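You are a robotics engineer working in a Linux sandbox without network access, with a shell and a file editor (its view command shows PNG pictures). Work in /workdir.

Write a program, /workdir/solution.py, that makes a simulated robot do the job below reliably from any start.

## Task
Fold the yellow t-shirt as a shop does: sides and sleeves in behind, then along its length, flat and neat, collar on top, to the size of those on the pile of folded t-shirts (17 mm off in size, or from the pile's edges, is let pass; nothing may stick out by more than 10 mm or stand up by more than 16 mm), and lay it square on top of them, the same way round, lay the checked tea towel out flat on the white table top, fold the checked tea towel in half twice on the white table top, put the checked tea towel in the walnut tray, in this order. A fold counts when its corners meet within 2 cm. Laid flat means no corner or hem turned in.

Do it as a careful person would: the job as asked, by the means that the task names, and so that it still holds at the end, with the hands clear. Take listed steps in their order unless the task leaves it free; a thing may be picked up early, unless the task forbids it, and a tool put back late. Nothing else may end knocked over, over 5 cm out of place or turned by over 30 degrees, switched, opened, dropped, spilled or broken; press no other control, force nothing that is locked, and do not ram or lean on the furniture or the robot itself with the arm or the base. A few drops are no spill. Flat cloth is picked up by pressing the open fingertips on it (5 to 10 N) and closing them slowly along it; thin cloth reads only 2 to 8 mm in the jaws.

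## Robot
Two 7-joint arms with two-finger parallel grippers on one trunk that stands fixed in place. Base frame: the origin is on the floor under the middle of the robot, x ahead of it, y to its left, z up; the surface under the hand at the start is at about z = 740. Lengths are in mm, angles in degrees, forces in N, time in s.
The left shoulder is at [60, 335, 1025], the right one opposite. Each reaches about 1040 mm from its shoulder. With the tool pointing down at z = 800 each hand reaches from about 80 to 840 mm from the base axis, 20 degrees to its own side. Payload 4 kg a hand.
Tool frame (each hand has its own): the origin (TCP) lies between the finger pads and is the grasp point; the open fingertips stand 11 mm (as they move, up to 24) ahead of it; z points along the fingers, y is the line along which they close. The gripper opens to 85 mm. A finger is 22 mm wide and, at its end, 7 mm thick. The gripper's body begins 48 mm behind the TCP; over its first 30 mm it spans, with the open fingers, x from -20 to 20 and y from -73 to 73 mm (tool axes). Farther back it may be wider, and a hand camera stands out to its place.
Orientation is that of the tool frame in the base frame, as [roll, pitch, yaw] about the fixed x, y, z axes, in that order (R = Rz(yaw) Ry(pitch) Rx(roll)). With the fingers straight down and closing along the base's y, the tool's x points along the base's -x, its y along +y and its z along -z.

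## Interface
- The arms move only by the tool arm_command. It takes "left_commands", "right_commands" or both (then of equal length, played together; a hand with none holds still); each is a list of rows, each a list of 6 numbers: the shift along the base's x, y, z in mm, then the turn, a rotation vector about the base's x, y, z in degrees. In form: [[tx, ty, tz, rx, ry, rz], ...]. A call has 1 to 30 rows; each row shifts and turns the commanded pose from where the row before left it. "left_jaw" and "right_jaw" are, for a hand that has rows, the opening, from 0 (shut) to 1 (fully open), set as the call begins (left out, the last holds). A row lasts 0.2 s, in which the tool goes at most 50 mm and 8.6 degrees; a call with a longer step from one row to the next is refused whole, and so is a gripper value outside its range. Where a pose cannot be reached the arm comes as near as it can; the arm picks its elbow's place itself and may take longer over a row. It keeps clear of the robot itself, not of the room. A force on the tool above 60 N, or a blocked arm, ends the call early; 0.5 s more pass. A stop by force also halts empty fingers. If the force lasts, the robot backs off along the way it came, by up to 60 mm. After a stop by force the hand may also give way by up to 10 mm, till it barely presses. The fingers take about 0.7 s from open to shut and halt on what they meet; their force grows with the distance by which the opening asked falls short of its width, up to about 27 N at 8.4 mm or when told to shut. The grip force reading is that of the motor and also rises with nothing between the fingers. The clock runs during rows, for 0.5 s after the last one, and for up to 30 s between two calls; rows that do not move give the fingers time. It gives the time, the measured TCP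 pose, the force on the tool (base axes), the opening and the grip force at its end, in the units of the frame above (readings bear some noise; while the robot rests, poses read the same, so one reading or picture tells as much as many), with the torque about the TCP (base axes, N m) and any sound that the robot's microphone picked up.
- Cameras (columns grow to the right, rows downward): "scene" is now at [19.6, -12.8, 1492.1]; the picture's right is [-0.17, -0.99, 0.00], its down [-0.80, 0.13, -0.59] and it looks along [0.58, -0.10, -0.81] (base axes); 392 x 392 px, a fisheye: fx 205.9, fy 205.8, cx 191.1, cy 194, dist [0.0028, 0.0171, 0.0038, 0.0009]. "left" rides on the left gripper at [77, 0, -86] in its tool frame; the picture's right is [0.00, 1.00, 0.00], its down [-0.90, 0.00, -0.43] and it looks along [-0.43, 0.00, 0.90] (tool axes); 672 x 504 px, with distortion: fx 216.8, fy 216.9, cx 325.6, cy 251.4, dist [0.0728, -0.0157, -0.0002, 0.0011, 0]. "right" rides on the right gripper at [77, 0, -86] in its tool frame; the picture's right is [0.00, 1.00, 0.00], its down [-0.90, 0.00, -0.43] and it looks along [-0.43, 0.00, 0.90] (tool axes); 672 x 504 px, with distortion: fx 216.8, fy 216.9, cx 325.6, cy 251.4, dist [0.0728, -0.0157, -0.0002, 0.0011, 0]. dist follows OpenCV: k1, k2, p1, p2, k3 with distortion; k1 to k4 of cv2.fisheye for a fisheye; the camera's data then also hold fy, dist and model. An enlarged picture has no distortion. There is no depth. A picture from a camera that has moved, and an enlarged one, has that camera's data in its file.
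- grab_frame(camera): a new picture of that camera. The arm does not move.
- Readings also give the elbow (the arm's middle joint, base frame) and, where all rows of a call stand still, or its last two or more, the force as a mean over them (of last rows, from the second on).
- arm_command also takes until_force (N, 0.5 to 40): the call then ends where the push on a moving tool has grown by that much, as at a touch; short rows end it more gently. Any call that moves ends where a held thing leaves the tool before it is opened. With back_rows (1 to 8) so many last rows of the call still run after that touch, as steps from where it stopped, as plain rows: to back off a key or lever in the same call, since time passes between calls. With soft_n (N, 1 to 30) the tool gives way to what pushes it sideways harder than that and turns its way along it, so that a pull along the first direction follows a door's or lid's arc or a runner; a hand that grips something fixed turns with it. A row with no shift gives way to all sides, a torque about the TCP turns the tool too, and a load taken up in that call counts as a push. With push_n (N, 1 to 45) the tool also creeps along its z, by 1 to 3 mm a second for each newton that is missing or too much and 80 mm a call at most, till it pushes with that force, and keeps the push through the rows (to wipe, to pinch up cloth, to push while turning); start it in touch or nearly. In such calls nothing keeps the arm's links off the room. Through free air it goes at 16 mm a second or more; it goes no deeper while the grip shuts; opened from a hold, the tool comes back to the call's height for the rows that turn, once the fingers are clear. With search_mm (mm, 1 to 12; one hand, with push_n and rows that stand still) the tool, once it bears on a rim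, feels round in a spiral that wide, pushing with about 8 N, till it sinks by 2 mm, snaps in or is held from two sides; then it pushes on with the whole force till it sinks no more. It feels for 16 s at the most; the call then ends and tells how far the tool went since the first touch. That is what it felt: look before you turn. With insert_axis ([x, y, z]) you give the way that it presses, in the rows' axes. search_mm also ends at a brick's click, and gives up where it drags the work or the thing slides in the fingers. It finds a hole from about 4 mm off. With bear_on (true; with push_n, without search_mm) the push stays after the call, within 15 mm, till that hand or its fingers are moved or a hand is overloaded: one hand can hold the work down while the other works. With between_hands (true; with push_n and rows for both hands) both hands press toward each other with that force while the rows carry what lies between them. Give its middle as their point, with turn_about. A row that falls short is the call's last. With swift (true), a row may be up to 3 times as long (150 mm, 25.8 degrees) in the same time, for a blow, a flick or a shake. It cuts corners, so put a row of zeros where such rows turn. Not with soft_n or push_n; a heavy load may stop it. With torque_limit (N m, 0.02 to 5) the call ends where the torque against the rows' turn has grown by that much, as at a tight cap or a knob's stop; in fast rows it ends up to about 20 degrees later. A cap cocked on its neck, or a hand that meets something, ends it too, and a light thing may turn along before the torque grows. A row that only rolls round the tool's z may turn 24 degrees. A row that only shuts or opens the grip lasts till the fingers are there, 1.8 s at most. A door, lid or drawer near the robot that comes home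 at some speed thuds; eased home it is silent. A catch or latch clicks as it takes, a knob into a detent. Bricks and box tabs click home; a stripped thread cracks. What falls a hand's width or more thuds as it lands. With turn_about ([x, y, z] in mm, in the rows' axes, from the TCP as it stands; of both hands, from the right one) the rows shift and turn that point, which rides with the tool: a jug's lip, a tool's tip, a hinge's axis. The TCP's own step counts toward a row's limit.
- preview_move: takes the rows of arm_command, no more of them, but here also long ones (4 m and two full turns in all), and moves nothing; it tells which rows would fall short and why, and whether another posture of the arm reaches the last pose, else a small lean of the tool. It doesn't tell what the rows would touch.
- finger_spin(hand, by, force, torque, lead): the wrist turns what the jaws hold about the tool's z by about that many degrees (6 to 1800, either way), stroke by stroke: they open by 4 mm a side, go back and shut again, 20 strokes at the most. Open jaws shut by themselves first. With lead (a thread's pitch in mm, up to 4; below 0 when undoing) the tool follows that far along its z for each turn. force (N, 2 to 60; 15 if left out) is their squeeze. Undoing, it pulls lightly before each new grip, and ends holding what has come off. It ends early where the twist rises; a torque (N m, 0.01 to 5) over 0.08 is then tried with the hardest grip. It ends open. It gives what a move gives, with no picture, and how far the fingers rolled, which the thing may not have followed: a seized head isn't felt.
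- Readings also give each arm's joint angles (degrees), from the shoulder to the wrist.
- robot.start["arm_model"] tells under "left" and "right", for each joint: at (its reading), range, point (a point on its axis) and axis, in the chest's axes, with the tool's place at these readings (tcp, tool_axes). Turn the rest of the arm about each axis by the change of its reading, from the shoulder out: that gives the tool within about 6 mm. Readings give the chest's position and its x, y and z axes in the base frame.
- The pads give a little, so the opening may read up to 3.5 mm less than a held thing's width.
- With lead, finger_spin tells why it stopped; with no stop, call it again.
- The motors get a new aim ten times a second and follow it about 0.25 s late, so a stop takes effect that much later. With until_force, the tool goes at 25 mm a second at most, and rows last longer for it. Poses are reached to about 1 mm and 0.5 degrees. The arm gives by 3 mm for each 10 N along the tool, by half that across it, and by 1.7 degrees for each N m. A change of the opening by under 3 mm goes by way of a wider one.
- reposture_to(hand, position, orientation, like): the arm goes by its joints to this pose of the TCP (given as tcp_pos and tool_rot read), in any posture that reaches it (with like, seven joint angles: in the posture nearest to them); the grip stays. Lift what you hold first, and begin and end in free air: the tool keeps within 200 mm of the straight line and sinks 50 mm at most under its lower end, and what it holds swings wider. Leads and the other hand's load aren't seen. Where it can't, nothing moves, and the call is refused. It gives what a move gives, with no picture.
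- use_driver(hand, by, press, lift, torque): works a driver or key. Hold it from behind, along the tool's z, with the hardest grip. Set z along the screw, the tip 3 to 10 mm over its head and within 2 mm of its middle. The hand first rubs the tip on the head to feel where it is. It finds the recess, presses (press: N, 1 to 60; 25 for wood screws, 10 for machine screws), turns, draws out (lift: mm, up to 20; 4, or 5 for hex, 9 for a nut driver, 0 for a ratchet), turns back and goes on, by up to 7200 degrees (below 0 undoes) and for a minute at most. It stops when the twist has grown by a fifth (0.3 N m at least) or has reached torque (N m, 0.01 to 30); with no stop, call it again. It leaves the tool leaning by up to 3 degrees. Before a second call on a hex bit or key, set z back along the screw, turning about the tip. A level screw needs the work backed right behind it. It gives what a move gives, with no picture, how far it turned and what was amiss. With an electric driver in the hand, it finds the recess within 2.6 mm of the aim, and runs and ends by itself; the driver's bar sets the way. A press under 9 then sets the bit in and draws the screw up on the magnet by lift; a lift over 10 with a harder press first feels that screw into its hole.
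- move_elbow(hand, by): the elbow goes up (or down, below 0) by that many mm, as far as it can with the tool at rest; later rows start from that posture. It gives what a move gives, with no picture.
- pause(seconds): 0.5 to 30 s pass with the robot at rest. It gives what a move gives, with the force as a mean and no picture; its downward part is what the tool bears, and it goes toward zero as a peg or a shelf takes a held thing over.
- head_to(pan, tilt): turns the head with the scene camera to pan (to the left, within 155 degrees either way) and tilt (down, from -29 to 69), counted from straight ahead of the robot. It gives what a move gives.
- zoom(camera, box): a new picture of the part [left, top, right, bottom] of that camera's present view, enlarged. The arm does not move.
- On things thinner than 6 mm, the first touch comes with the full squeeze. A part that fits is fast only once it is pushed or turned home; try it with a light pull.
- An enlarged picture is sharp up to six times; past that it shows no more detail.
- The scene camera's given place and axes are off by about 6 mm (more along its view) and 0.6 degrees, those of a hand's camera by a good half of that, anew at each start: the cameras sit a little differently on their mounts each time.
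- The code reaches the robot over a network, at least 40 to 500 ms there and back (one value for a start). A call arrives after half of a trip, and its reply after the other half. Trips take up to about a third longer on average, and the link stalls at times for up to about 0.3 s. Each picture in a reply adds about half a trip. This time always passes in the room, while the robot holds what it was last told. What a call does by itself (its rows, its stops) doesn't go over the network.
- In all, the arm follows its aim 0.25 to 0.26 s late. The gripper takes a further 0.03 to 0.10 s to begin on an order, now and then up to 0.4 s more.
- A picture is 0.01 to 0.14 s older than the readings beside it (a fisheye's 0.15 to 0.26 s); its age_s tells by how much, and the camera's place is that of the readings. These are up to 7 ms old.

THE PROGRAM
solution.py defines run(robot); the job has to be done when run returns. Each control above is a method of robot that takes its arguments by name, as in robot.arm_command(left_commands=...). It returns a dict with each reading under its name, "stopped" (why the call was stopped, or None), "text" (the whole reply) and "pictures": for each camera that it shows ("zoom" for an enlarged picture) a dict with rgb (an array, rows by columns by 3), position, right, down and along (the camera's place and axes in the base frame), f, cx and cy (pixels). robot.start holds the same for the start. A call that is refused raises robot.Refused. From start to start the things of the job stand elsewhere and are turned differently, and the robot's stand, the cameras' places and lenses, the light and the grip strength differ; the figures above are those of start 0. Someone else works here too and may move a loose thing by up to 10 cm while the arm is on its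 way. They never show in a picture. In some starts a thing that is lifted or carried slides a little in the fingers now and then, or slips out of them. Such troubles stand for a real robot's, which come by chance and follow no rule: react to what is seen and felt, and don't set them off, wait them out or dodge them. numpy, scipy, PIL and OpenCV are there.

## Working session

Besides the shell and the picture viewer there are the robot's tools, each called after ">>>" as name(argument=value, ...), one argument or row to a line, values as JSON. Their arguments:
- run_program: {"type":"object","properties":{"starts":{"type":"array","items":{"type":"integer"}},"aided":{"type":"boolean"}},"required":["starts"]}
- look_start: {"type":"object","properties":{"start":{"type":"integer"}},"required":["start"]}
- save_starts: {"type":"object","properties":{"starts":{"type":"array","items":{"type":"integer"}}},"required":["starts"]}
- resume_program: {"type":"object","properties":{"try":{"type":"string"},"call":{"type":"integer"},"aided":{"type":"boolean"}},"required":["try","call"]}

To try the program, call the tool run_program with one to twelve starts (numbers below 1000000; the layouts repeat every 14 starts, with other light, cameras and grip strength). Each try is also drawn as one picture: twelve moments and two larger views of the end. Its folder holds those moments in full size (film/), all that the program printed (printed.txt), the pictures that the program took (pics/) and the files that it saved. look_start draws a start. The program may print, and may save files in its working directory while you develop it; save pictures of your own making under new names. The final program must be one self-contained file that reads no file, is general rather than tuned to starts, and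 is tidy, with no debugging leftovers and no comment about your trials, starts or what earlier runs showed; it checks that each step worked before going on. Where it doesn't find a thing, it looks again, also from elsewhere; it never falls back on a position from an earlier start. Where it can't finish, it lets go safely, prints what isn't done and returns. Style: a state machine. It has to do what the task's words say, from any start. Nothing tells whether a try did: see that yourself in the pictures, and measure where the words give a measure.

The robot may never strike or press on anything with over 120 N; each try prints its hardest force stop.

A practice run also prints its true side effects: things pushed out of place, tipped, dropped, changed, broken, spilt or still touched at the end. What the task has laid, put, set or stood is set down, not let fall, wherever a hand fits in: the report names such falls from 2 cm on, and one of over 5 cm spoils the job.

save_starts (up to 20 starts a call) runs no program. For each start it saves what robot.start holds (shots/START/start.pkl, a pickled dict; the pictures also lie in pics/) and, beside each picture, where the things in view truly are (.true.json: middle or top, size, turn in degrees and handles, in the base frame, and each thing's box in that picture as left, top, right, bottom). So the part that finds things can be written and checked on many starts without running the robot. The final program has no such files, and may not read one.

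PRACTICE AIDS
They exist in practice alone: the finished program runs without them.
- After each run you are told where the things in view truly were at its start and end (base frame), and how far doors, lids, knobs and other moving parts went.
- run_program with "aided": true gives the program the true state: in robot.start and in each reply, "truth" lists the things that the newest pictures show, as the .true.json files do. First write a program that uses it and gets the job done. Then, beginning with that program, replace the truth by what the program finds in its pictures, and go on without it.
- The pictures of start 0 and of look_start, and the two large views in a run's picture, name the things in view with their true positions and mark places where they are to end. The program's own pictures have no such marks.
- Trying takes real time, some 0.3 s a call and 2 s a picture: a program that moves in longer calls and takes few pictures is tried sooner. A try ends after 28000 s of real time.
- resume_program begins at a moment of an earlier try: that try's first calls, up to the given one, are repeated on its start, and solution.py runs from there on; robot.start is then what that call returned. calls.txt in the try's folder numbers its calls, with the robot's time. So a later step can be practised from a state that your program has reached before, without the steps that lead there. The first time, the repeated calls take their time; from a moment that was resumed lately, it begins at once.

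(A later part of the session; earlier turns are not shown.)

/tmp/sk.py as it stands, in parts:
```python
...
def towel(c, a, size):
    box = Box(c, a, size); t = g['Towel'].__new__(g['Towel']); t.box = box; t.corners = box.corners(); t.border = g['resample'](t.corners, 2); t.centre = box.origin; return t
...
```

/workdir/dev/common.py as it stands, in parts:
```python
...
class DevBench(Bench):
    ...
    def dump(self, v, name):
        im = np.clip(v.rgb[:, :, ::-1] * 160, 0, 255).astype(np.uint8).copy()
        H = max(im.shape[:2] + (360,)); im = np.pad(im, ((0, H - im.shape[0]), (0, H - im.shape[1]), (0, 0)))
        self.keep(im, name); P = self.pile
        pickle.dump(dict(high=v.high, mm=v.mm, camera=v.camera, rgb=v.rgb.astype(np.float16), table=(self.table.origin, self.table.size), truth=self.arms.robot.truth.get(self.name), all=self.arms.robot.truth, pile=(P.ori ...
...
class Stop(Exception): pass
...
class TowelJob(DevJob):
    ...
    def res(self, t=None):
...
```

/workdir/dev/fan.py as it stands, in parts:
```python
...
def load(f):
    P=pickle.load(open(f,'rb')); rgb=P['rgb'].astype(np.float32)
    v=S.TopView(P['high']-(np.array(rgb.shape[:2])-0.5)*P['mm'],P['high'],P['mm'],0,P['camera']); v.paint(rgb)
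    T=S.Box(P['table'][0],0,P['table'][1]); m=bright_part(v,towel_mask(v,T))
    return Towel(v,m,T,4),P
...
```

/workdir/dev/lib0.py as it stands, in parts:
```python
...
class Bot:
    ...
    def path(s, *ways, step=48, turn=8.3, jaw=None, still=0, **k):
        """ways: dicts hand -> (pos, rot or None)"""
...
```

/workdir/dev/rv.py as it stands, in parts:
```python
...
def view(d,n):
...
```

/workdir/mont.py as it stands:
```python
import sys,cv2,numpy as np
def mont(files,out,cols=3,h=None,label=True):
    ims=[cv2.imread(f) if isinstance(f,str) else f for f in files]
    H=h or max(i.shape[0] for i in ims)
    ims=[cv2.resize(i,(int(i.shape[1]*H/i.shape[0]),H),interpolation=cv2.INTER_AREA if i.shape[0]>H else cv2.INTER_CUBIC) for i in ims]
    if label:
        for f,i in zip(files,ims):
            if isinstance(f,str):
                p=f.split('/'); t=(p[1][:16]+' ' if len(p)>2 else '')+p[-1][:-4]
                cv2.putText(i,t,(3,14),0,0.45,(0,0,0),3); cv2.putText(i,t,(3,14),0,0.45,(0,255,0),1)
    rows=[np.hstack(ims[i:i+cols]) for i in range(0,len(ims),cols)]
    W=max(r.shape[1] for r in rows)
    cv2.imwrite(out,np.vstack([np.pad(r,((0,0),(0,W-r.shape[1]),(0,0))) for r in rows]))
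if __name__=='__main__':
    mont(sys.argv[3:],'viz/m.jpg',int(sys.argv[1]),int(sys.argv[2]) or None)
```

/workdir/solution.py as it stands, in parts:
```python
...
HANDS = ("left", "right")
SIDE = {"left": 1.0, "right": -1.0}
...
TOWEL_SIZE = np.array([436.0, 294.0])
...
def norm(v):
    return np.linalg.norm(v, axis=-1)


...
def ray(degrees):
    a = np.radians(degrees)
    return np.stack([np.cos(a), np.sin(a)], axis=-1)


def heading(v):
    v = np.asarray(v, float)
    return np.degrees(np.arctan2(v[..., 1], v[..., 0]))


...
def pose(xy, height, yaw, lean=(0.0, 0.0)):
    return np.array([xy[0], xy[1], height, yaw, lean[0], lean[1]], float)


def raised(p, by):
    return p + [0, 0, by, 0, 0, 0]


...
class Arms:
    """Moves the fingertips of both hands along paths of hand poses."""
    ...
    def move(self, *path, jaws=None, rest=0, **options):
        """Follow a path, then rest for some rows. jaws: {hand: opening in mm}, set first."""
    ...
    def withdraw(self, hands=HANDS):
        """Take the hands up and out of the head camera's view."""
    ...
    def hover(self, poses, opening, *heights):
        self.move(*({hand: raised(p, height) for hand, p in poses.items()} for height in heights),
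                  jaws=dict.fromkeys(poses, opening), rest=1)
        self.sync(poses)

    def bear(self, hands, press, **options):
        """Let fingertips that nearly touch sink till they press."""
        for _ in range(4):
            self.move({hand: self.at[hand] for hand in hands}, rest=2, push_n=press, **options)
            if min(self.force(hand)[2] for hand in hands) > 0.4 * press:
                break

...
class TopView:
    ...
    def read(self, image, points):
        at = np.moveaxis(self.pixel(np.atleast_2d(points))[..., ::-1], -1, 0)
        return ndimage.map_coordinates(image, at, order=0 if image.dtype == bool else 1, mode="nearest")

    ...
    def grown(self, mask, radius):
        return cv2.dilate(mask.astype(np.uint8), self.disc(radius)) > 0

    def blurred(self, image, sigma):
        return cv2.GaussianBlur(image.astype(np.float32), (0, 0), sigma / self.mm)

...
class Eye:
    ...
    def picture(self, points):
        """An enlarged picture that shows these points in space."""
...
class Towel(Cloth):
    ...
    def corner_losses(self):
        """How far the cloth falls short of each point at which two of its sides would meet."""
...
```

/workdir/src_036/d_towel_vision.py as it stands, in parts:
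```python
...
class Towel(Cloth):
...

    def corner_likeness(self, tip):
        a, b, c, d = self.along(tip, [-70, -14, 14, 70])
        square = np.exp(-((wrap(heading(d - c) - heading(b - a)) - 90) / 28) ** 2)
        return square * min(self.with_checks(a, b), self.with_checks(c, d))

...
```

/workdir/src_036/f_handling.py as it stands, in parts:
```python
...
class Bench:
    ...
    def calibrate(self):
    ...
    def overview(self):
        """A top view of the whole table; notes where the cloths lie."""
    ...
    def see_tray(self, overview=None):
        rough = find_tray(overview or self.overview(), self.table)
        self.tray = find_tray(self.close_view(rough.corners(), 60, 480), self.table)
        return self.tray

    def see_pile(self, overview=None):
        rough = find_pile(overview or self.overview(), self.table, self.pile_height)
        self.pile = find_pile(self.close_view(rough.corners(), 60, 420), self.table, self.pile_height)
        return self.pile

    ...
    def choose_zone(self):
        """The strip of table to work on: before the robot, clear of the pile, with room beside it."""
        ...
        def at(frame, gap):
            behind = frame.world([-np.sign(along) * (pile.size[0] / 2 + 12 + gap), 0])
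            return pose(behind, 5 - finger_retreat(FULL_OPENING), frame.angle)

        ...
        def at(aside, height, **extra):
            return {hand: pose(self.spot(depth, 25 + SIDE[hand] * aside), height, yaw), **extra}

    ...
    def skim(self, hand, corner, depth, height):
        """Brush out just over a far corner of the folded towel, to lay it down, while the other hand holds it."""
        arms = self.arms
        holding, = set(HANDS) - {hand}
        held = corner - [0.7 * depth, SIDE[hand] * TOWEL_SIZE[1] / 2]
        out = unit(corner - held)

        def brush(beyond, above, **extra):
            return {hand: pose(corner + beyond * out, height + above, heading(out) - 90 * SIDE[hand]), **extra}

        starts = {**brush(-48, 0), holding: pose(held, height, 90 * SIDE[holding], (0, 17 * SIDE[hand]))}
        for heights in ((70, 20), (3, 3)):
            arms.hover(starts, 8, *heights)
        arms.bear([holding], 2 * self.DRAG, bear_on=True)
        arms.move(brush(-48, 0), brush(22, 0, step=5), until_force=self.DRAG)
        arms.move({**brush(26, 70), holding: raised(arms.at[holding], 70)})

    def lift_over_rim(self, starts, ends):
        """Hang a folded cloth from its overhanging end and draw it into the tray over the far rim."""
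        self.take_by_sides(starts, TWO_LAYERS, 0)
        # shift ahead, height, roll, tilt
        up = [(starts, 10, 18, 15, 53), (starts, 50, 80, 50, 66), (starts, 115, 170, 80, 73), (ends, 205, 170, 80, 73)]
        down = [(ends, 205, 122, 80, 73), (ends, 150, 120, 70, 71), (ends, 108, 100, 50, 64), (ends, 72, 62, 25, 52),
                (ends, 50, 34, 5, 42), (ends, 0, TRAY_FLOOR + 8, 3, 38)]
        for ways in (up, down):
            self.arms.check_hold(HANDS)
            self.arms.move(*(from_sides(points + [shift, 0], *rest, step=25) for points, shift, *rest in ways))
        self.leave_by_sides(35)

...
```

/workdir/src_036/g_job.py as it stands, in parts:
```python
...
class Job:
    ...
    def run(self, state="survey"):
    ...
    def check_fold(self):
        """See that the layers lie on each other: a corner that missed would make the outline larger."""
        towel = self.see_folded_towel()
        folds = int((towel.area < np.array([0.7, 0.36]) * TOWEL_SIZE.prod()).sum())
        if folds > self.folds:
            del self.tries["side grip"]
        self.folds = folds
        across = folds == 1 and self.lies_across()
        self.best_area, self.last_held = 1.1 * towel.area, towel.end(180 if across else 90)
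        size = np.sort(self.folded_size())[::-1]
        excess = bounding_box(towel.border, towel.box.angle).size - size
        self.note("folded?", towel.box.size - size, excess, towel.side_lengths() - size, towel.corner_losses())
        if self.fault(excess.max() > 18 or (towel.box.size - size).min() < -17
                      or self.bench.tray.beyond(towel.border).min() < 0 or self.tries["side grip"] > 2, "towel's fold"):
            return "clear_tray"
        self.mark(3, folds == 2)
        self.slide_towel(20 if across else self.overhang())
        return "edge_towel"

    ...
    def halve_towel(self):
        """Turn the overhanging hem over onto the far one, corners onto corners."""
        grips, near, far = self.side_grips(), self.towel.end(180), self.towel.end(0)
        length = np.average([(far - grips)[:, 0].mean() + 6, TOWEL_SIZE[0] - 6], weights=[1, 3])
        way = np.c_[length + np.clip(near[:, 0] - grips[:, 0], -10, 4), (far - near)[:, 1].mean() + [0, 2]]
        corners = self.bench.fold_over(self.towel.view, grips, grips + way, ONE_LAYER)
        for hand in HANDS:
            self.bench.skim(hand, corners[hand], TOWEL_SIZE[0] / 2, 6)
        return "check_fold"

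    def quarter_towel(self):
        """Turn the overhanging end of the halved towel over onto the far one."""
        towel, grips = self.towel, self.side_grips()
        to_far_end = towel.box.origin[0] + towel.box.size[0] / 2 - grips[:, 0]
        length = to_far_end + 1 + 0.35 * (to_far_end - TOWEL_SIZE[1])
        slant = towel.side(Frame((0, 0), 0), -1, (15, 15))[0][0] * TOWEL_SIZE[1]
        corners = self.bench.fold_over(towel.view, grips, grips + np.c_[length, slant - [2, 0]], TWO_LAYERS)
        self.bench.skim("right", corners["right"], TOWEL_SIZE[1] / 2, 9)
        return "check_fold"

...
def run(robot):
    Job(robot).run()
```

```bash
cd /workdir; cat > /tmp/p1.py <<'EOF'
import sys; sys.path.insert(0,'/tmp')
from ed import *
p='/workdir/src/f_handling.py'
s=open(p).read()
a=s.index('        held = corner - [0.7 * depth'); b=s.index('    def lift_over_rim')
s=s[:a]+'''        held = {holding: pose(corner - [0.68 * depth, 180 * SIDE[hand]], height, 90 * SIDE[holding])}
        out = ray(48 * SIDE[hand])

        def brush(beyond, above, **extra):
            return {hand: pose(corner + beyond * out, height + above, heading(out) - 90 * SIDE[hand]), **extra}

        arms.hover(brush(-48, 0), 0, 70)
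        for heights in ((70, 20), (3, 3)):
            arms.hover({**brush(-48, 0), **held}, 0, *heights)
        arms.bear([holding], 2 * self.DRAG, bear_on=True)
        arms.move(brush(-48, 0), brush(22, 0, step=5), until_force=self.DRAG)
        arms.move({each: raised(arms.at[each], 70) for each in HANDS})

'''+s[b:]
open(p,'w').write(s)
p='/workdir/src/g_job.py'
s=open(p).read()
s=s.replace('length = to_far_end + 1 + 0.35','length = to_far_end + 4 + 0.35')
open(p,'w').write(s)
EOF
python3 /tmp/p1.py
cat > dev/e19.py <<'EOF'
class J(TowelJob):
    def quick(self):
        b = self.bench; b.state = 'q'; self.arms.withdraw(); b.calibrate(); v = b.overview(); b.pile_height = 42
        self.tray_home = b.see_tray(v); self.pile_home = b.see_pile(v); b.choose_zone()
    def fetch_tray(self): raise Stop('end')
def exp(robot):
    j = J(robot); j.quick(); a = j.arms; b = j.bench; skim = b.skim
    def rel(tag):
        b.eye.picture(np.array([[450, -100, 740], [800, 250, 740.]])); b.state = tag; j.res()
    def logged(*x): skim(*x); rel('posskim')
    b.skim = logged
    rel('preskim')
    for _ in range(2):
        b.skim('left', np.array([771, 198.]), 218, 6); b.skim('right', np.array([759.5, -91]), 218, 6)
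    j.run('check_fold')
EOF
cat > /tmp/wv.py <<'EOF'
import sys,glob,pickle; sys.path.insert(0,'/tmp/sol'); 
import solution
sys.path.insert(0,'/workdir/dev')
from fan import *
import rv
def feats(t):
    v=t.view; z=(t.weave[0]+1j*t.weave[1])*np.exp(-4j*np.radians(t.box.angle)); inner=~v.grown(~t.mask,10)
    out=[z.real[inner].sum()/t.weave[2][inner].sum()]
    for s in (10,16,24):
        a=(v.blurred(z.real,s)/(v.blurred(t.weave[2],s)+1e-12))[inner]
        out+= [(a<0).mean(), np.percentile(a,5)]
    return np.round(out,2)
def a(f):
    try: t,P=load(f)
    except Exception as e: return None
    if not P['truth']: return None
    c=np.array(P['truth']['own_corners']); o=P['truth']['lies_open']
    d3=norm((c[:,None]-c)).max() if o<0.36 else max(norm((c[0]-c[3])),norm((c[1]-c[2])))
    return f[5:22],o,round(d3),feats(t)
def b(x):
    t=rv.view('runs/036_start%d'%x[0],x[1]); return x,round(t.area/TOWEL_SIZE.prod(),2),feats(t),t.corner_losses().round()
if __name__=='__main__':
    from multiprocessing import Pool
    fs=sorted(sum([glob.glob('runs/0%d_*/v*check_fold_towel.pkl'%r) for r in (21,23,25,26,27,28,34)],[]))
    with Pool(6) as p:
        for r in p.map(b,[(346,418),(346,613),(346,653),(352,559),(354,418),(344,409),(344,450),(345,392),(347,411),(351,771),(355,816)]): print(r,flush=True)
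        R=[r for r in p.map(a,fs) if r]
    pickle.dump(R,open('/tmp/wv.pkl','wb'))
    F=np.array([r[3] for r in R if r[2]<22]); print(len(F)); print(np.percentile(F,[0,5,50,95,100],axis=0))
    for r in sorted(R,key=lambda r:-r[3][3])[:14]: print(r)
EOF
mkdir -p /tmp/sol; cp final_036.py /tmp/sol/solution.py
./build.sh dev/common.py dev/e19.py; (python3 /tmp/wv.py > /tmp/wv.txt 2>&1 &)
```

```text
2277 solution.py
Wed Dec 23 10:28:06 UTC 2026
```

>>> resume_program(
  try="034_start335",
  call=198,
  aided=true,
)

```text
start 335: the program ran to its end; ended at 492 s after 58 calls; force stops 0; side effects: none; picture: runs/037_start335/film.png
truly, at the start (base frame, mm): yellow t-shirt middle [793.0, 504.0, 773.0], its own corners (two of the hem, then the upper outer ends) [[744.0, 423.0, 742.0], [715.0, 597.0, 745.0], [786.0, 572.0, 741.0], [797.0, 483.0, 741.0]], the middle of its top edge [808.0, 570.0, 742.0], 18% lying open; checked tea towel middle [517.0, 422.0, 762.0], its own corners [[471.0, 445.0, 741.0], [419.0, 394.0, 769.0], [626.0, 414.0, 741.0], [596.0, 528.0, 742.0]], 20% lying open; white table top top [699.0, 110.0, 740.0], turned 90.0 degrees; linen tray top [640.0, 115.0, 746.0], turned -35.0 degrees; walnut tray middle [640.0, 115.0, 755.0], turned -35.0 degrees
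truly, at the end (base frame, mm): yellow t-shirt middle [793.0, 504.0, 773.0], its own corners (two of the hem, then the upper outer ends) [[744.0, 423.0, 742.0], [715.0, 597.0, 745.0], [786.0, 572.0, 741.0], [797.0, 483.0, 741.0]], the middle of its top edge [808.0, 570.0, 742.0], 18% lying open; checked tea towel middle [680.0, 38.0, 742.0], its own corners [[782.0, -94.0, 743.0], [761.0, 200.0, 741.0], [799.0, 160.0, 741.0], [793.0, -121.0, 744.0]], 53% lying open; white table top top [699.0, 110.0, 740.0], turned 90.0 degrees; linen tray top [863.0, -296.0, 746.0], turned -5.0 degrees; nylon collar middle [424.0, 785.0, 745.0], turned -90.0 degrees; domed nut middle [359.0, 795.0, 751.0], turned -90.0 degrees; folded blue t-shirt middle [573.0, -301.0, 771.0], turned 3.0 degrees; folded green t-shirt middle [579.0, -289.0, 750.0], turned 0.0 degrees; long brass spacer middle [569.0, 808.0, 773.0], turned -90.0 degrees; thumb nut middle [359.0, 860.0, 746.0], turned -90.0 degrees; grind wheel middle [424.0, 860.0, 746.0], turned -90.0 degrees
AttributeError: 'NoneType' object has no attribute 'moved'
```

```bash
cat /tmp/wv.txt
```

```text
((346, 418), np.float64(0.42), array([ 0.09,  0.31, -0.2 ,  0.29, -0.18,  0.28, -0.15]), array([30., 15., 23.,  4.]))
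((346, 613), np.float64(0.45), array([ 0.12,  0.24, -0.26,  0.23, -0.17,  0.19, -0.13]), array([ 9., 19., -5.,  7.]))
((346, 653), np.float64(0.23), array([ 0.2 ,  0.11, -0.08,  0.09, -0.03,  0.02,  0.01]), array([10.,  2.,  7., -5.]))
((352, 559), np.float64(0.46), array([ 0.09,  0.18, -0.12,  0.16, -0.07,  0.12, -0.02]), array([ 5., 11., 12., -5.]))
((354, 418), np.float64(0.31), array([-0.01,  0.51, -0.27,  0.52, -0.22,  0.53, -0.17]), array([ 46.,  -2.,  83., -14.]))
((344, 409), np.float64(0.48), array([0.33, 0.  , 0.24, 0.  , 0.27, 0.  , 0.29]), array([ 2.,  5., -2.,  1.]))
((344, 450), np.float64(0.25), array([0.32, 0.  , 0.22, 0.  , 0.25, 0.  , 0.25]), array([ 4.,  6.,  0., -7.]))
((345, 392), np.float64(0.48), array([0.35, 0.  , 0.26, 0.  , 0.29, 0.  , 0.31]), array([ 2.,  3.,  1., -3.]))
((347, 411), np.float64(0.49), array([0.33, 0.  , 0.22, 0.  , 0.26, 0.  , 0.28]), array([ 5.,  4.,  3., -1.]))
((351, 771), np.float64(0.48), array([0.34, 0.  , 0.25, 0.  , 0.28, 0.  , 0.29]), array([5., 3., 2., 2.]))
((355, 816), np.float64(0.49), array([0.32, 0.  , 0.18, 0.  , 0.2 , 0.  , 0.22]), array([ 4.,  4., -2.,  4.]))
101
[[0.25 0.   0.06 0.   0.07 0.   0.11]
 [0.28 0.   0.17 0.   0.18 0.   0.21]
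 [0.34 0.   0.24 0.   0.28 0.   0.29]
 [0.36 0.   0.27 0.   0.3  0.   0.32]
 [0.36 0.04 0.28 0.03 0.31 0.   0.32]]
('025_start237/v12_', 0.26, 14, array([0.28, 0.04, 0.06, 0.03, 0.07, 0.  , 0.11]))
('021_start156/v08_', 0.49, 9, array([0.31, 0.  , 0.23, 0.  , 0.25, 0.  , 0.25]))
('021_start156/v09_', 0.5, 9, array([0.29, 0.  , 0.19, 0.  , 0.22, 0.  , 0.24]))
('021_start156/v12_', 0.26, 12, array([0.3 , 0.  , 0.18, 0.  , 0.22, 0.  , 0.24]))
('021_start156/v19_', 0.26, 13, array([0.33, 0.  , 0.22, 0.  , 0.26, 0.  , 0.27]))
('021_start161/v21_', 0.5, 6, array([0.34, 0.  , 0.26, 0.  , 0.29, 0.  , 0.3 ]))
('021_start161/v22_', 0.5, 6, array([0.32, 0.  , 0.23, 0.  , 0.26, 0.  , 0.28]))
('021_start161/v25_', 0.25, 15, array([0.32, 0.  , 0.23, 0.  , 0.28, 0.  , 0.29]))
('021_start165/v08_', 0.5, 5, array([0.33, 0.  , 0.23, 0.  , 0.26, 0.  , 0.28]))
('021_start167/v08_', 0.51, 19, array([0.32, 0.  , 0.22, 0.  , 0.26, 0.  , 0.27]))
('021_start167/v09_', 0.51, 18, array([0.32, 0.  , 0.2 , 0.  , 0.23, 0.  , 0.24]))
('021_start167/v18_', 0.51, 10, array([0.35, 0.  , 0.25, 0.  , 0.28, 0.  , 0.29]))
('021_start167/v19_', 0.51, 10, array([0.32, 0.  , 0.23, 0.  , 0.26, 0.  , 0.27]))
('021_start167/v22_', 0.26, 10, array([0.31, 0.  , 0.22, 0.  , 0.26, 0.  , 0.27]))
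```

```bash
cd /workdir; cat runs/037_start335/printed.txt | cut -c1-330 | tail -50; ls runs/037_start335/pics | tail -30; tail -62 runs/037_start335/calls.txt | cut -c1-200; ls runs | grep -E "^03[45]"
```

```text
AttributeError: 'NoneType' object has no attribute 'moved'
251_zoom.json
251_zoom.png
252_zoom.json
252_zoom.png
261_zoom.json
261_zoom.png
270_zoom.json
270_zoom.png
279_zoom.json
279_zoom.png
287_zoom.json
287_zoom.png
289_zoom.json
289_zoom.png
290_zoom.json
290_zoom.png
291_zoom.json
291_zoom.png
292_zoom.json
292_zoom.png
293_zoom.json
293_zoom.png
295_zoom.json
295_zoom.png
296_zoom.json
296_zoom.png
297_zoom.json
297_zoom.png
298_zoom.json
298_zoom.png
195 390.1 s arm_command
196 391.2 s arm_command
197 392.8 s arm_command
198 393.1 s zoom
199 394.4 s head_to
200 394.6 s grab_frame
201 400.6 s arm_command
202 403.5 s arm_command
203 403.7 s zoom
204 404.0 s zoom
205 406.4 s arm_command
206 406.6 s zoom
207 407.0 s zoom
208 410.2 s arm_command
209 410.4 s zoom
210 410.6 s zoom
211 411.0 s zoom
212 411.6 s zoom
213 412.1 s zoom
214 412.4 s zoom
215 416.5 s arm_command
216 420.5 s arm_command
217 421.8 s arm_command
218 423.2 s arm_command
219 424.6 s arm_command
220 429.0 s arm_command
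221 430.2 s arm_command
222 430.4 s zoom
223 434.8 s arm_command
224 439.5 s arm_command
225 440.8 s arm_command
226 442.1 s arm_command
227 443.4 s arm_command
228 447.1 s arm_command
229 448.3 s arm_command
230 448.5 s zoom
231 452.9 s arm_command
232 457.7 s arm_command
233 459.0 s arm_command
234 460.3 s arm_command
235 461.6 s arm_command
236 465.5 s arm_command
237 466.7 s arm_command
238 466.9 s zoom
239 471.2 s arm_command
240 475.9 s arm_command
241 477.2 s arm_command
242 478.5 s arm_command
243 479.8 s arm_command
244 483.6 s arm_command
245 484.7 s arm_command
246 484.9 s zoom
247 488.8 s arm_command
248 488.9 s zoom
249 489.3 s zoom
250 489.6 s zoom
251 490.0 s zoom
252 490.4 s zoom
253 490.7 s zoom
254 491.1 s zoom
255 491.4 s zoom
256 491.9 s zoom
034_start320
034_start321
034_start322
034_start323
034_start324
034_start325
034_start326
034_start329
034_start333
034_start335
034_start338
034_start343
035_start335
```

```bash
cd /workdir; ls runs/037_start335 runs/035_start335; cat runs/037_start335/*.log runs/037_start335/log* 2>/dev/null | cut -c1-300 | tail -50; grep -i "skim" runs/035_start335/log* | cut -c1-300; python3 mont.py 5 330 runs/037_start335/pics/{252,261,270,279,287}_zoom.png
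```

```text
runs/035_start335:
c002_scene.json
c002_scene.png
c005_scene.json
c005_scene.png
c006_scene.json
c006_scene.png
c008_scene.json
c008_scene.png
c009_scene.json
c009_scene.png
c011_scene.json
c011_scene.png
c012_scene.json
c012_scene.png
c013_scene.json
c013_scene.png
c014_scene.json
c014_scene.png
c015_scene.json
c015_scene.png
c016_scene.json
c016_scene.png
c023_scene.json
c023_scene.png
c024_scene.json
c024_scene.png
c031_scene.json
c031_scene.png
c033_scene.json
c033_scene.png
c034_scene.json
c034_scene.png
c035_scene.json
c035_scene.png
c043_scene.json
c043_scene.png
c044_scene.json
c044_scene.png
c051_scene.json
c051_scene.png
c052_scene.json
c052_scene.png
c059_scene.json
c059_scene.png
c063_scene.json
c063_scene.png
c070_scene.json
c070_scene.png
c072_scene.json
c072_scene.png
c073_scene.json
c073_scene.png
c081_scene.json
c081_scene.png
c082_scene.json
c082_scene.png
calls.txt
film
film.png
log.txt
pics
printed.txt
solution.py
v01_check_fold_towel.jpg
v01_check_fold_towel.pkl
v02_edge_towel_towel.jpg
v02_edge_towel_towel.pkl
v03_edge_towel_towel.jpg
v03_edge_towel_towel.pkl
v04_check_fold_towel.jpg
v04_check_fold_towel.pkl
v05_edge_towel_towel.jpg
v05_edge_towel_towel.pkl

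runs/037_start335:
c002_scene.json
c002_scene.png
c005_scene.json
c005_scene.png
c006_scene.json
c006_scene.png
c008_scene.json
c008_scene.png
c009_scene.json
c009_scene.png
c011_scene.json
c011_scene.png
c012_scene.json
c012_scene.png
c013_scene.json
c013_scene.png
c014_scene.json
c014_scene.png
c015_scene.json
c015_scene.png
c016_scene.json
c016_scene.png
c024_scene.json
c024_scene.png
c032_scene.json
c032_scene.png
c040_scene.json
c040_scene.png
c048_scene.json
c048_scene.png
c050_scene.json
c050_scene.png
c051_scene.json
c051_scene.png
c052_scene.json
c052_scene.png
c053_scene.json
c053_scene.png
c054_scene.json
c054_scene.png
c055_scene.json
c055_scene.png
c056_scene.json
c056_scene.png
c057_scene.json
c057_scene.png
c058_scene.json
c058_scene.png
calls.txt
film
film.png
log.txt
pics
printed.txt
solution.py
v01_check_fold_towel.jpg
v01_check_fold_towel.pkl
v02_clear_tray_towel.jpg
v02_clear_tray_towel.pkl
      l [612.0, 89.0, 766.1] F[0.0, -0.2, 0.5] w0.1 g29 q[30, 56, 12, 71, -12, 55, -105]
45 arm_command real 5.0 (256) sim 479.8 rows 3 {'push_n': 6.0, 'bear_on': True} 
      l [612.5, 88.8, 765.8] F[-1.3, 0.6, 5.6] w0.1 g29 q[30, 56, 12, 70, -13, 55, -105]
46 arm_command real 16.8 (273) sim 483.6 rows 15 {'until_force': 3.0} 
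      r [770.8, -108.7, 772.2] F[0.6, -0.4, 0.7] w0.0 g29 q[17, 73, -1, 31, 1, 70, 25]
47 arm_command real 4.3 (277) sim 484.7 rows 2  
      l [611.2, 89.0, 833.1] F[0.0, -0.6, 0.5] w0.1 g29 q[30, 51, 14, 68, -12, 62, -106]
      r [770.2, -108.8, 841.8] F[-0.3, -0.2, -0.4] w0.0 g29 q[17, 67, -1, 31, 1, 74, 25]
48 zoom real 1.4 (278)
RES posskim p0 c48 0.53 top 17 [-11, 27, -1] [-38, 40, 0] x [761, 782] z [3, 1, 1, 4]
STATE check_fold call 48 sim 484.7 real 278
49 arm_command real 5.6 (284) sim 488.8 rows 15  
      l [378.4, 519.2, 1020.1] F[0.2, 0.3, -0.4] w0.1 g29 q[-64, 14, -41, 99, 10, 70, 20]
      r [377.4, -521.3, 1024.7] F[0.5, 0.4, 0.3] w0.0 g29 q[-21, 10, 12, 99, -3, 71, 34]
50 zoom real 1.1 (285)
51 zoom real 1.3 (287)
52 zoom real 1.3 (288)
PIC 1 call 52
   T checke {'own_corners': [[782, -94, 743], [761, 200, 741], [799, 160, 741], [793, -121, 744]], 'lies_open': 0.53, 'top_z': 757, 'corners': [[576, 188, 742], [583, -105, 742], [793, -121, 744], [761, 200, 741]], 'centre': [680, 38, 742]}
RES check_f p1 c52 0.53 top 17 [-11, 27, -1] [-38, 40, 0] x [761, 782] z [3, 1, 1, 4]
NOTE folded? [13, -4] [24, 4] [[-6, -16], [9, -35]] [7, 5, -2, 28]
FAULT towel's fold
STATE clear_tray call 52 sim 488.8 real 288
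53 zoom real 1.5 (289)
54 zoom real 1.3 (291)
55 zoom real 1.5 (292)
PIC 2 call 55
   T checke {'own_corners': [[782, -94, 743], [761, 200, 741], [799, 160, 741], [793, -121, 744]], 'lies_open': 0.53, 'top_z': 757, 'corners': [[576, 188, 742], [583, -105, 742], [793, -121, 744], [761, 200, 741]], 'centre': [680, 38, 742]}
RES clear_t p2 c55 0.53 top 17 [-11, 27, -1] [-38, 40, 0] x [761, 782] z [3, 1, 1, 4]
STATE park_tray call 55 sim 488.8 real 293
56 zoom real 1.3 (294)
57 zoom real 1.3 (295)
58 zoom real 1.6 (297)
Traceback (most recent call last):
  File "solution.py", line 2243, in run
    try: exp(robot)
         ~~~^^^^^^^
  File "solution.py", line 2277, in exp
    j.run('check_fold')
    ~~~~~^^^^^^^^^^^^^^
  File "solution.py", line 1573, in run
    state = getattr(self, state)()
  File "solution.py", line 2234, in g
    try: return f()
                ~^^
  File "solution.py", line 1629, in park_tray
    beside_dock = self.dock.moved(350, -90)
                  ^^^^^^^^^^^^^^^
AttributeError: 'NoneType' object has no attribute 'moved'

RES preskim p0 c16 0.5 top 16 [0, 1, -11] [-11, 3, -2] x [763, 764] z [4, 1, 3, 15]
RES posskim p0 c23 0.5 top 16 [0, 1, -11] [-11, 3, -2] x [763, 764] z [4, 1, 3, 15]
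RES preskim p0 c24 0.5 top 16 [0, 1, -11] [-11, 3, -2] x [763, 764] z [4, 1, 3, 15]
RES posskim p0 c31 0.5 top 16 [0, 2, -8] [-10, 3, -2] x [763, 765] z [4, 1, 3, 12]
RES preskim p3 c63 0.25 top 17 rel [[-5, -4, 6], [4, 9, 1], [2, -1, 2], [-2, -5, 2]] MAX 17 mean [623, -44]
RES posskim p3 c70 0.25 top 17 rel [[-4, -4, 5], [4, 9, 1], [2, -1, 2], [-2, -5, 2]] MAX 16 mean [622, -44]
```

View /workdir/viz/m.jpg

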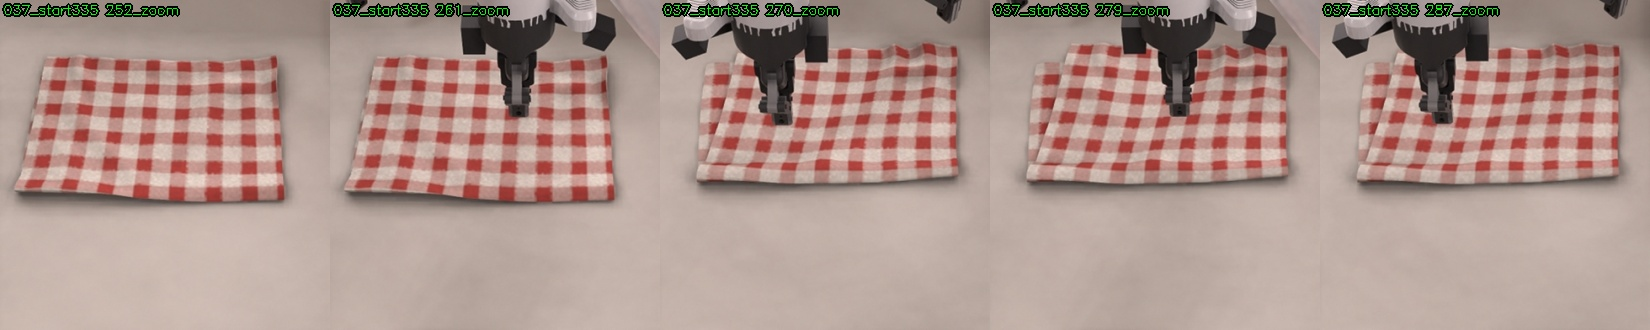

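```bash
cd /workdir; grep -n -A2 -E "^(27|28|29|30|31) arm_command" runs/037_start335/log.txt | cut -c1-150; grep RES runs/037_start335/log.txt | head -5; for s in 320 321 322 323 324 325 326 329 333 335 338 343; do echo "== $s"; grep -E "RES (pre|pos)skim" runs/034_start$s/log.txt | cut -c5-130; done; grep -n "def fault" -A14 src/g_job.py
```

```text
50:27 arm_command real 5.4 (130) sim 440.8 rows 3 {'right_jaw': 0.0, 'left_jaw': 0.0} 
51-      l [610.7, 89.0, 772.7] F[0.5, -0.2, -0.2] w0.1 g29 q[29, 55, 12, 70, -12, 55, -106]
52-      r [727.0, -56.4, 773.1] F[0.3, 0.1, -0.2] w0.0 g29 q[22, 72, -1, 30, 1, 75, 19]
53:28 arm_command real 5.1 (135) sim 442.1 rows 3 {'push_n': 6.0, 'bear_on': True} 
54-      l [611.0, 89.0, 765.9] F[-0.2, -0.0, 0.2] w0.1 g29 q[29, 56, 12, 71, -12, 55, -106]
55:29 arm_command real 9.9 (145) sim 443.4 rows 3 {'push_n': 6.0, 'bear_on': True} 
56-      l [611.4, 88.7, 765.7] F[-1.3, 0.7, 5.8] w0.1 g29 q[29, 56, 12, 71, -12, 55, -106]
57:30 arm_command real 24.0 (169) sim 447.1 rows 15 {'until_force': 3.0} stopped in row 15 (right hand): the force on the tool changed by as much as w
58-      r [762.3, -97.9, 771.3] F[-2.3, 2.3, -0.2] w0.0 g29 q[18, 72, -1, 32, 1, 70, 24]
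59:31 arm_command real 6.6 (175) sim 448.3 rows 2  
60-      l [610.4, 89.3, 832.1] F[1.0, 0.3, 0.4] w0.1 g28 q[30, 51, 13, 68, -11, 62, -106]
61-      r [762.8, -99.3, 842.4] F[0.8, 0.1, 0.2] w0.0 g29 q[18, 67, -1, 30, 1, 75, 24]
RES preskim p0 c16 0.5 top 16 [0, 1, -11] [-11, 3, -2] x [763, 764] z [4, 1, 3, 15]
RES posskim p0 c24 0.5 top 16 [0, 1, -11] [-11, 3, -2] x [763, 764] z [4, 1, 3, 15]
RES posskim p0 c32 0.52 top 17 [-12, 24, 0] [-38, 40, 0] x [761, 781] z [3, 1, 1, 3]
RES posskim p0 c40 0.52 top 17 [-12, 24, 0] [-38, 40, 0] x [761, 781] z [3, 1, 1, 3]
RES posskim p0 c48 0.53 top 17 [-11, 27, -1] [-38, 40, 0] x [761, 782] z [3, 1, 1, 4]
== 320
== 321
preskim p8 c180 0.51 top 12 [-5, -2, 6] [2, 1, 8] x [760, 765] z [7, 9, 1, 1]
posskim p8 c184 0.51 top 12 [-5, -2, 6] [2, 0, 7] x [760, 765] z [7, 8, 1, 1]
preskim p11 c218 0.26 top 18 rel [[0, 0, 5], [2, 0, 3], [2, 4, 1], [-4, -3, 11]] MAX 13 mean [624, -66]
posskim p11 c222 0.26 top 18 rel [[0, 0, 5], [2, 0, 3], [2, 4, 1], [-4, -3, 11]] MAX 13 mean [624, -66]
== 322
== 323
== 324
preskim p12 c260 0.52 top 18 [2, 1, 1] [-13, -3, 17] x [758, 761] z [4, 18, 1, 3]
posskim p12 c264 0.52 top 16 [3, 1, 0] [-7, 4, 11] x [761, 764] z [3, 12, 1, 3]
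preskim p15 c297 0.26 top 19 rel [[2, -1, 10], [-2, 1, 2], [-4, -4, 1], [3, 4, 10]] MAX 14 mean [621, -12]
posskim p15 c301 0.26 top 19 rel [[2, 0, 7], [-2, 2, 1], [-4, -3, 1], [3, 2, 8]] MAX 11 mean [621, -13]
== 325
== 326
== 329
preskim p6 c136 0.51 top 11 [2, 2, 5] [-2, 7, 1] x [762, 764] z [6, 2, 1, 1]
posskim p6 c140 0.51 top 10 [3, 3, 3] [0, 6, 0] x [762, 765] z [4, 1, 1, 1]
preskim p9 c174 0.26 top 17 rel [[-1, -4, 6], [4, 0, 2], [-2, 0, 1], [-1, 3, 14]] MAX 13 mean [616, 15]
posskim p9 c178 0.26 top 18 rel [[0, -2, 5], [4, 3, 2], [-2, 3, 1], [-3, -4, 13]] MAX 15 mean [652, -15]
== 333
== 335
preskim p9 c198 0.5 top 16 [0, 1, -11] [-11, 3, -2] x [763, 764] z [4, 1, 3, 15]
posskim p9 c202 0.51 top 16 [-1, 11, -5] [-20, 10, 0] x [778, 798] z [4, 1, 1, 9]
preskim p12 c236 0.26 top 25 rel [[-12, -10, 8], [10, 19, 1], [0, -4, 1], [2, -6, 2]] MAX 38 mean [626, -82]
posskim p12 c240 0.26 top 25 rel [[-12, -10, 4], [10, 20, 1], [0, -4, 1], [2, -6, 2]] MAX 37 mean [626, -82]
== 338
== 343
preskim p8 c168 0.51 top 15 [6, 3, 7] [-13, -1, 10] x [754, 758] z [8, 11, 1, 1]
posskim p8 c172 0.52 top 15 [6, 3, 4] [-8, 6, 9] x [758, 760] z [5, 10, 1, 1]
preskim p11 c206 0.26 top 21 rel [[0, -1, 10], [-1, 1, 8], [-4, -5, 1], [4, 6, 8]] MAX 15 mean [622, -30]
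posskim p11 c210 0.26 top 21 rel [[0, -1, 9], [0, 0, 7], [-4, -5, 1], [4, 6, 7]] MAX 15 mean [622, -30]
638:    def fault(self, found, what):
639-        if found:
640-            print(f"The {what} is not neat; doing it again.")
641-        return found
642-
643-
644-def run(robot):
645-    Job(robot).run()
```

```bash
cd /workdir; cp src_036/f_handling.py src/f_handling.py; cat > /tmp/p2.py <<'EOF'
def sub(p,a,b):
    p='/workdir/src/'+p; s=open(p).read(); assert s.count(a)==1,(p,a); open(p,'w').write(s.replace(a,b))
sub('f_handling.py','''        arms.move({**brush(26, 70), holding: raised(arms.at[holding], 70)})
''','''        arms.move({each: raised(arms.at[each], 8) for each in HANDS})
        arms.move(jaws=dict.fromkeys(HANDS, 28), rest=2)
        arms.move({each: raised(arms.at[each], 62) for each in HANDS})
''')
sub('g_job.py','TOWEL_SIZE[0] / 2, 6)','TOWEL_SIZE[0] / 2, 7)')
sub('g_job.py','''(towel.box.size - size).min() < -17
''','''(towel.box.size - size).min() < -17 or towel.askew_share() > 0.06
''')
sub('g_job.py','a corner that missed would make the outline larger."""','a missed corner enlarges the outline, a bunch turns the checks."""')
sub('d_towel_vision.py','''    def corner_likeness(self, tip):
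''','''    def askew_share(self):
        """The share of the cloth in which the checks do not run along its sides."""
        real, imaginary, _ = self.weave
        along = ((real + 1j * imaginary) * np.exp(-4j * np.radians(self.box.angle))).real
        inner = ~self.view.grown(~self.mask, 10)
        return (self.view.blurred(along, 16)[inner] < 0).sum() / max(1, inner.sum())

    def corner_likeness(self, tip):
''')
EOF
python3 /tmp/p2.py; diff -r src src_036 | grep -c '^[<>]'
./build.sh final; awk 'length>120' solution.py; cp solution.py final_038.py; rm -rf src_038; cp -r src src_038
timeout 25 python3 - <<'EOF'
import sys; sys.path.insert(0,'/workdir/dev'); import rv
for s,n in ((346,613),(344,450)): print(s,n,rv.view('runs/036_start%d'%s,n).askew_share())
EOF
grep -n "def call" -A12 solution.py; grep -n "except" solution.py; tail -4 solution.py
cat > dev/guard.py <<EOF


import time
_END = $(date -d '12:48:00' +%s)
_END = _END if 0 < _END - time.time() < 7200 else time.time() + 6550
_call, _run = Arms.call, run


class _CutOff(BaseException):
    pass


def _timed(self, *args, **options):
    if time.time() > _END:
        raise _CutOff
    return _call(self, *args, **options)


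def run(robot):
    Arms.call = _timed
    try:
        _run(robot)
    except _CutOff:
        print("CUT OFF by the practice clock: not done.")
EOF
./build.sh dev/common.py dev/e10.py; timeout 20 python3 dev/fake6.py 7 2>&1 | tail -5 | cut -c1-200
cat final_038.py dev/guard.py > solution.py; python3 -c "import solution,time; print(solution._END-time.time())"
```

```text
19
2140 solution.py
346 613 0.23261512291928232
344 450 0.0005574579915584932
178:    def call(self, name, **arguments):
179-        try:
180-            reply = getattr(self.robot, name)(**arguments)
181-        except self.robot.Refused as refusal:
182-            raise Setback(f"{name} was refused: {refusal}") from refusal
183-        if "left_tcp_pos" in reply:
184-            self.reading = reply
185-        return reply
186-
187-    def measured(self, hand):
188-        """Middle of the shut fingertips and the tool's rotation, as read."""
189-        turn = Rotation.from_euler("xyz", self.reading[hand + "_tool_rot"], degrees=True)
190-        return self.reading[hand + "_tcp_pos"] + turn.apply([0, 0, TCP_TO_TIP]), turn
181:        except self.robot.Refused as refusal:
1579:            except Setback as setback:
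1731:        except OutOfReach:


def run(robot):
    Job(robot).run()
2280 solution.py
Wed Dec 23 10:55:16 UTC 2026
Not done: fold the t-shirt and lay it on the pile; put the pile back in its place
7 sim 419 cpu 4
survey park_tray spread_towel lift_towel spread_towel shift_towel spread_towel shift_towel spread_towel lift_towel spread_towel smooth_towel spread_towel edge_towel halve_towel check_fold edge_towel e
6758.082445859909
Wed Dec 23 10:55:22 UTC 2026
```

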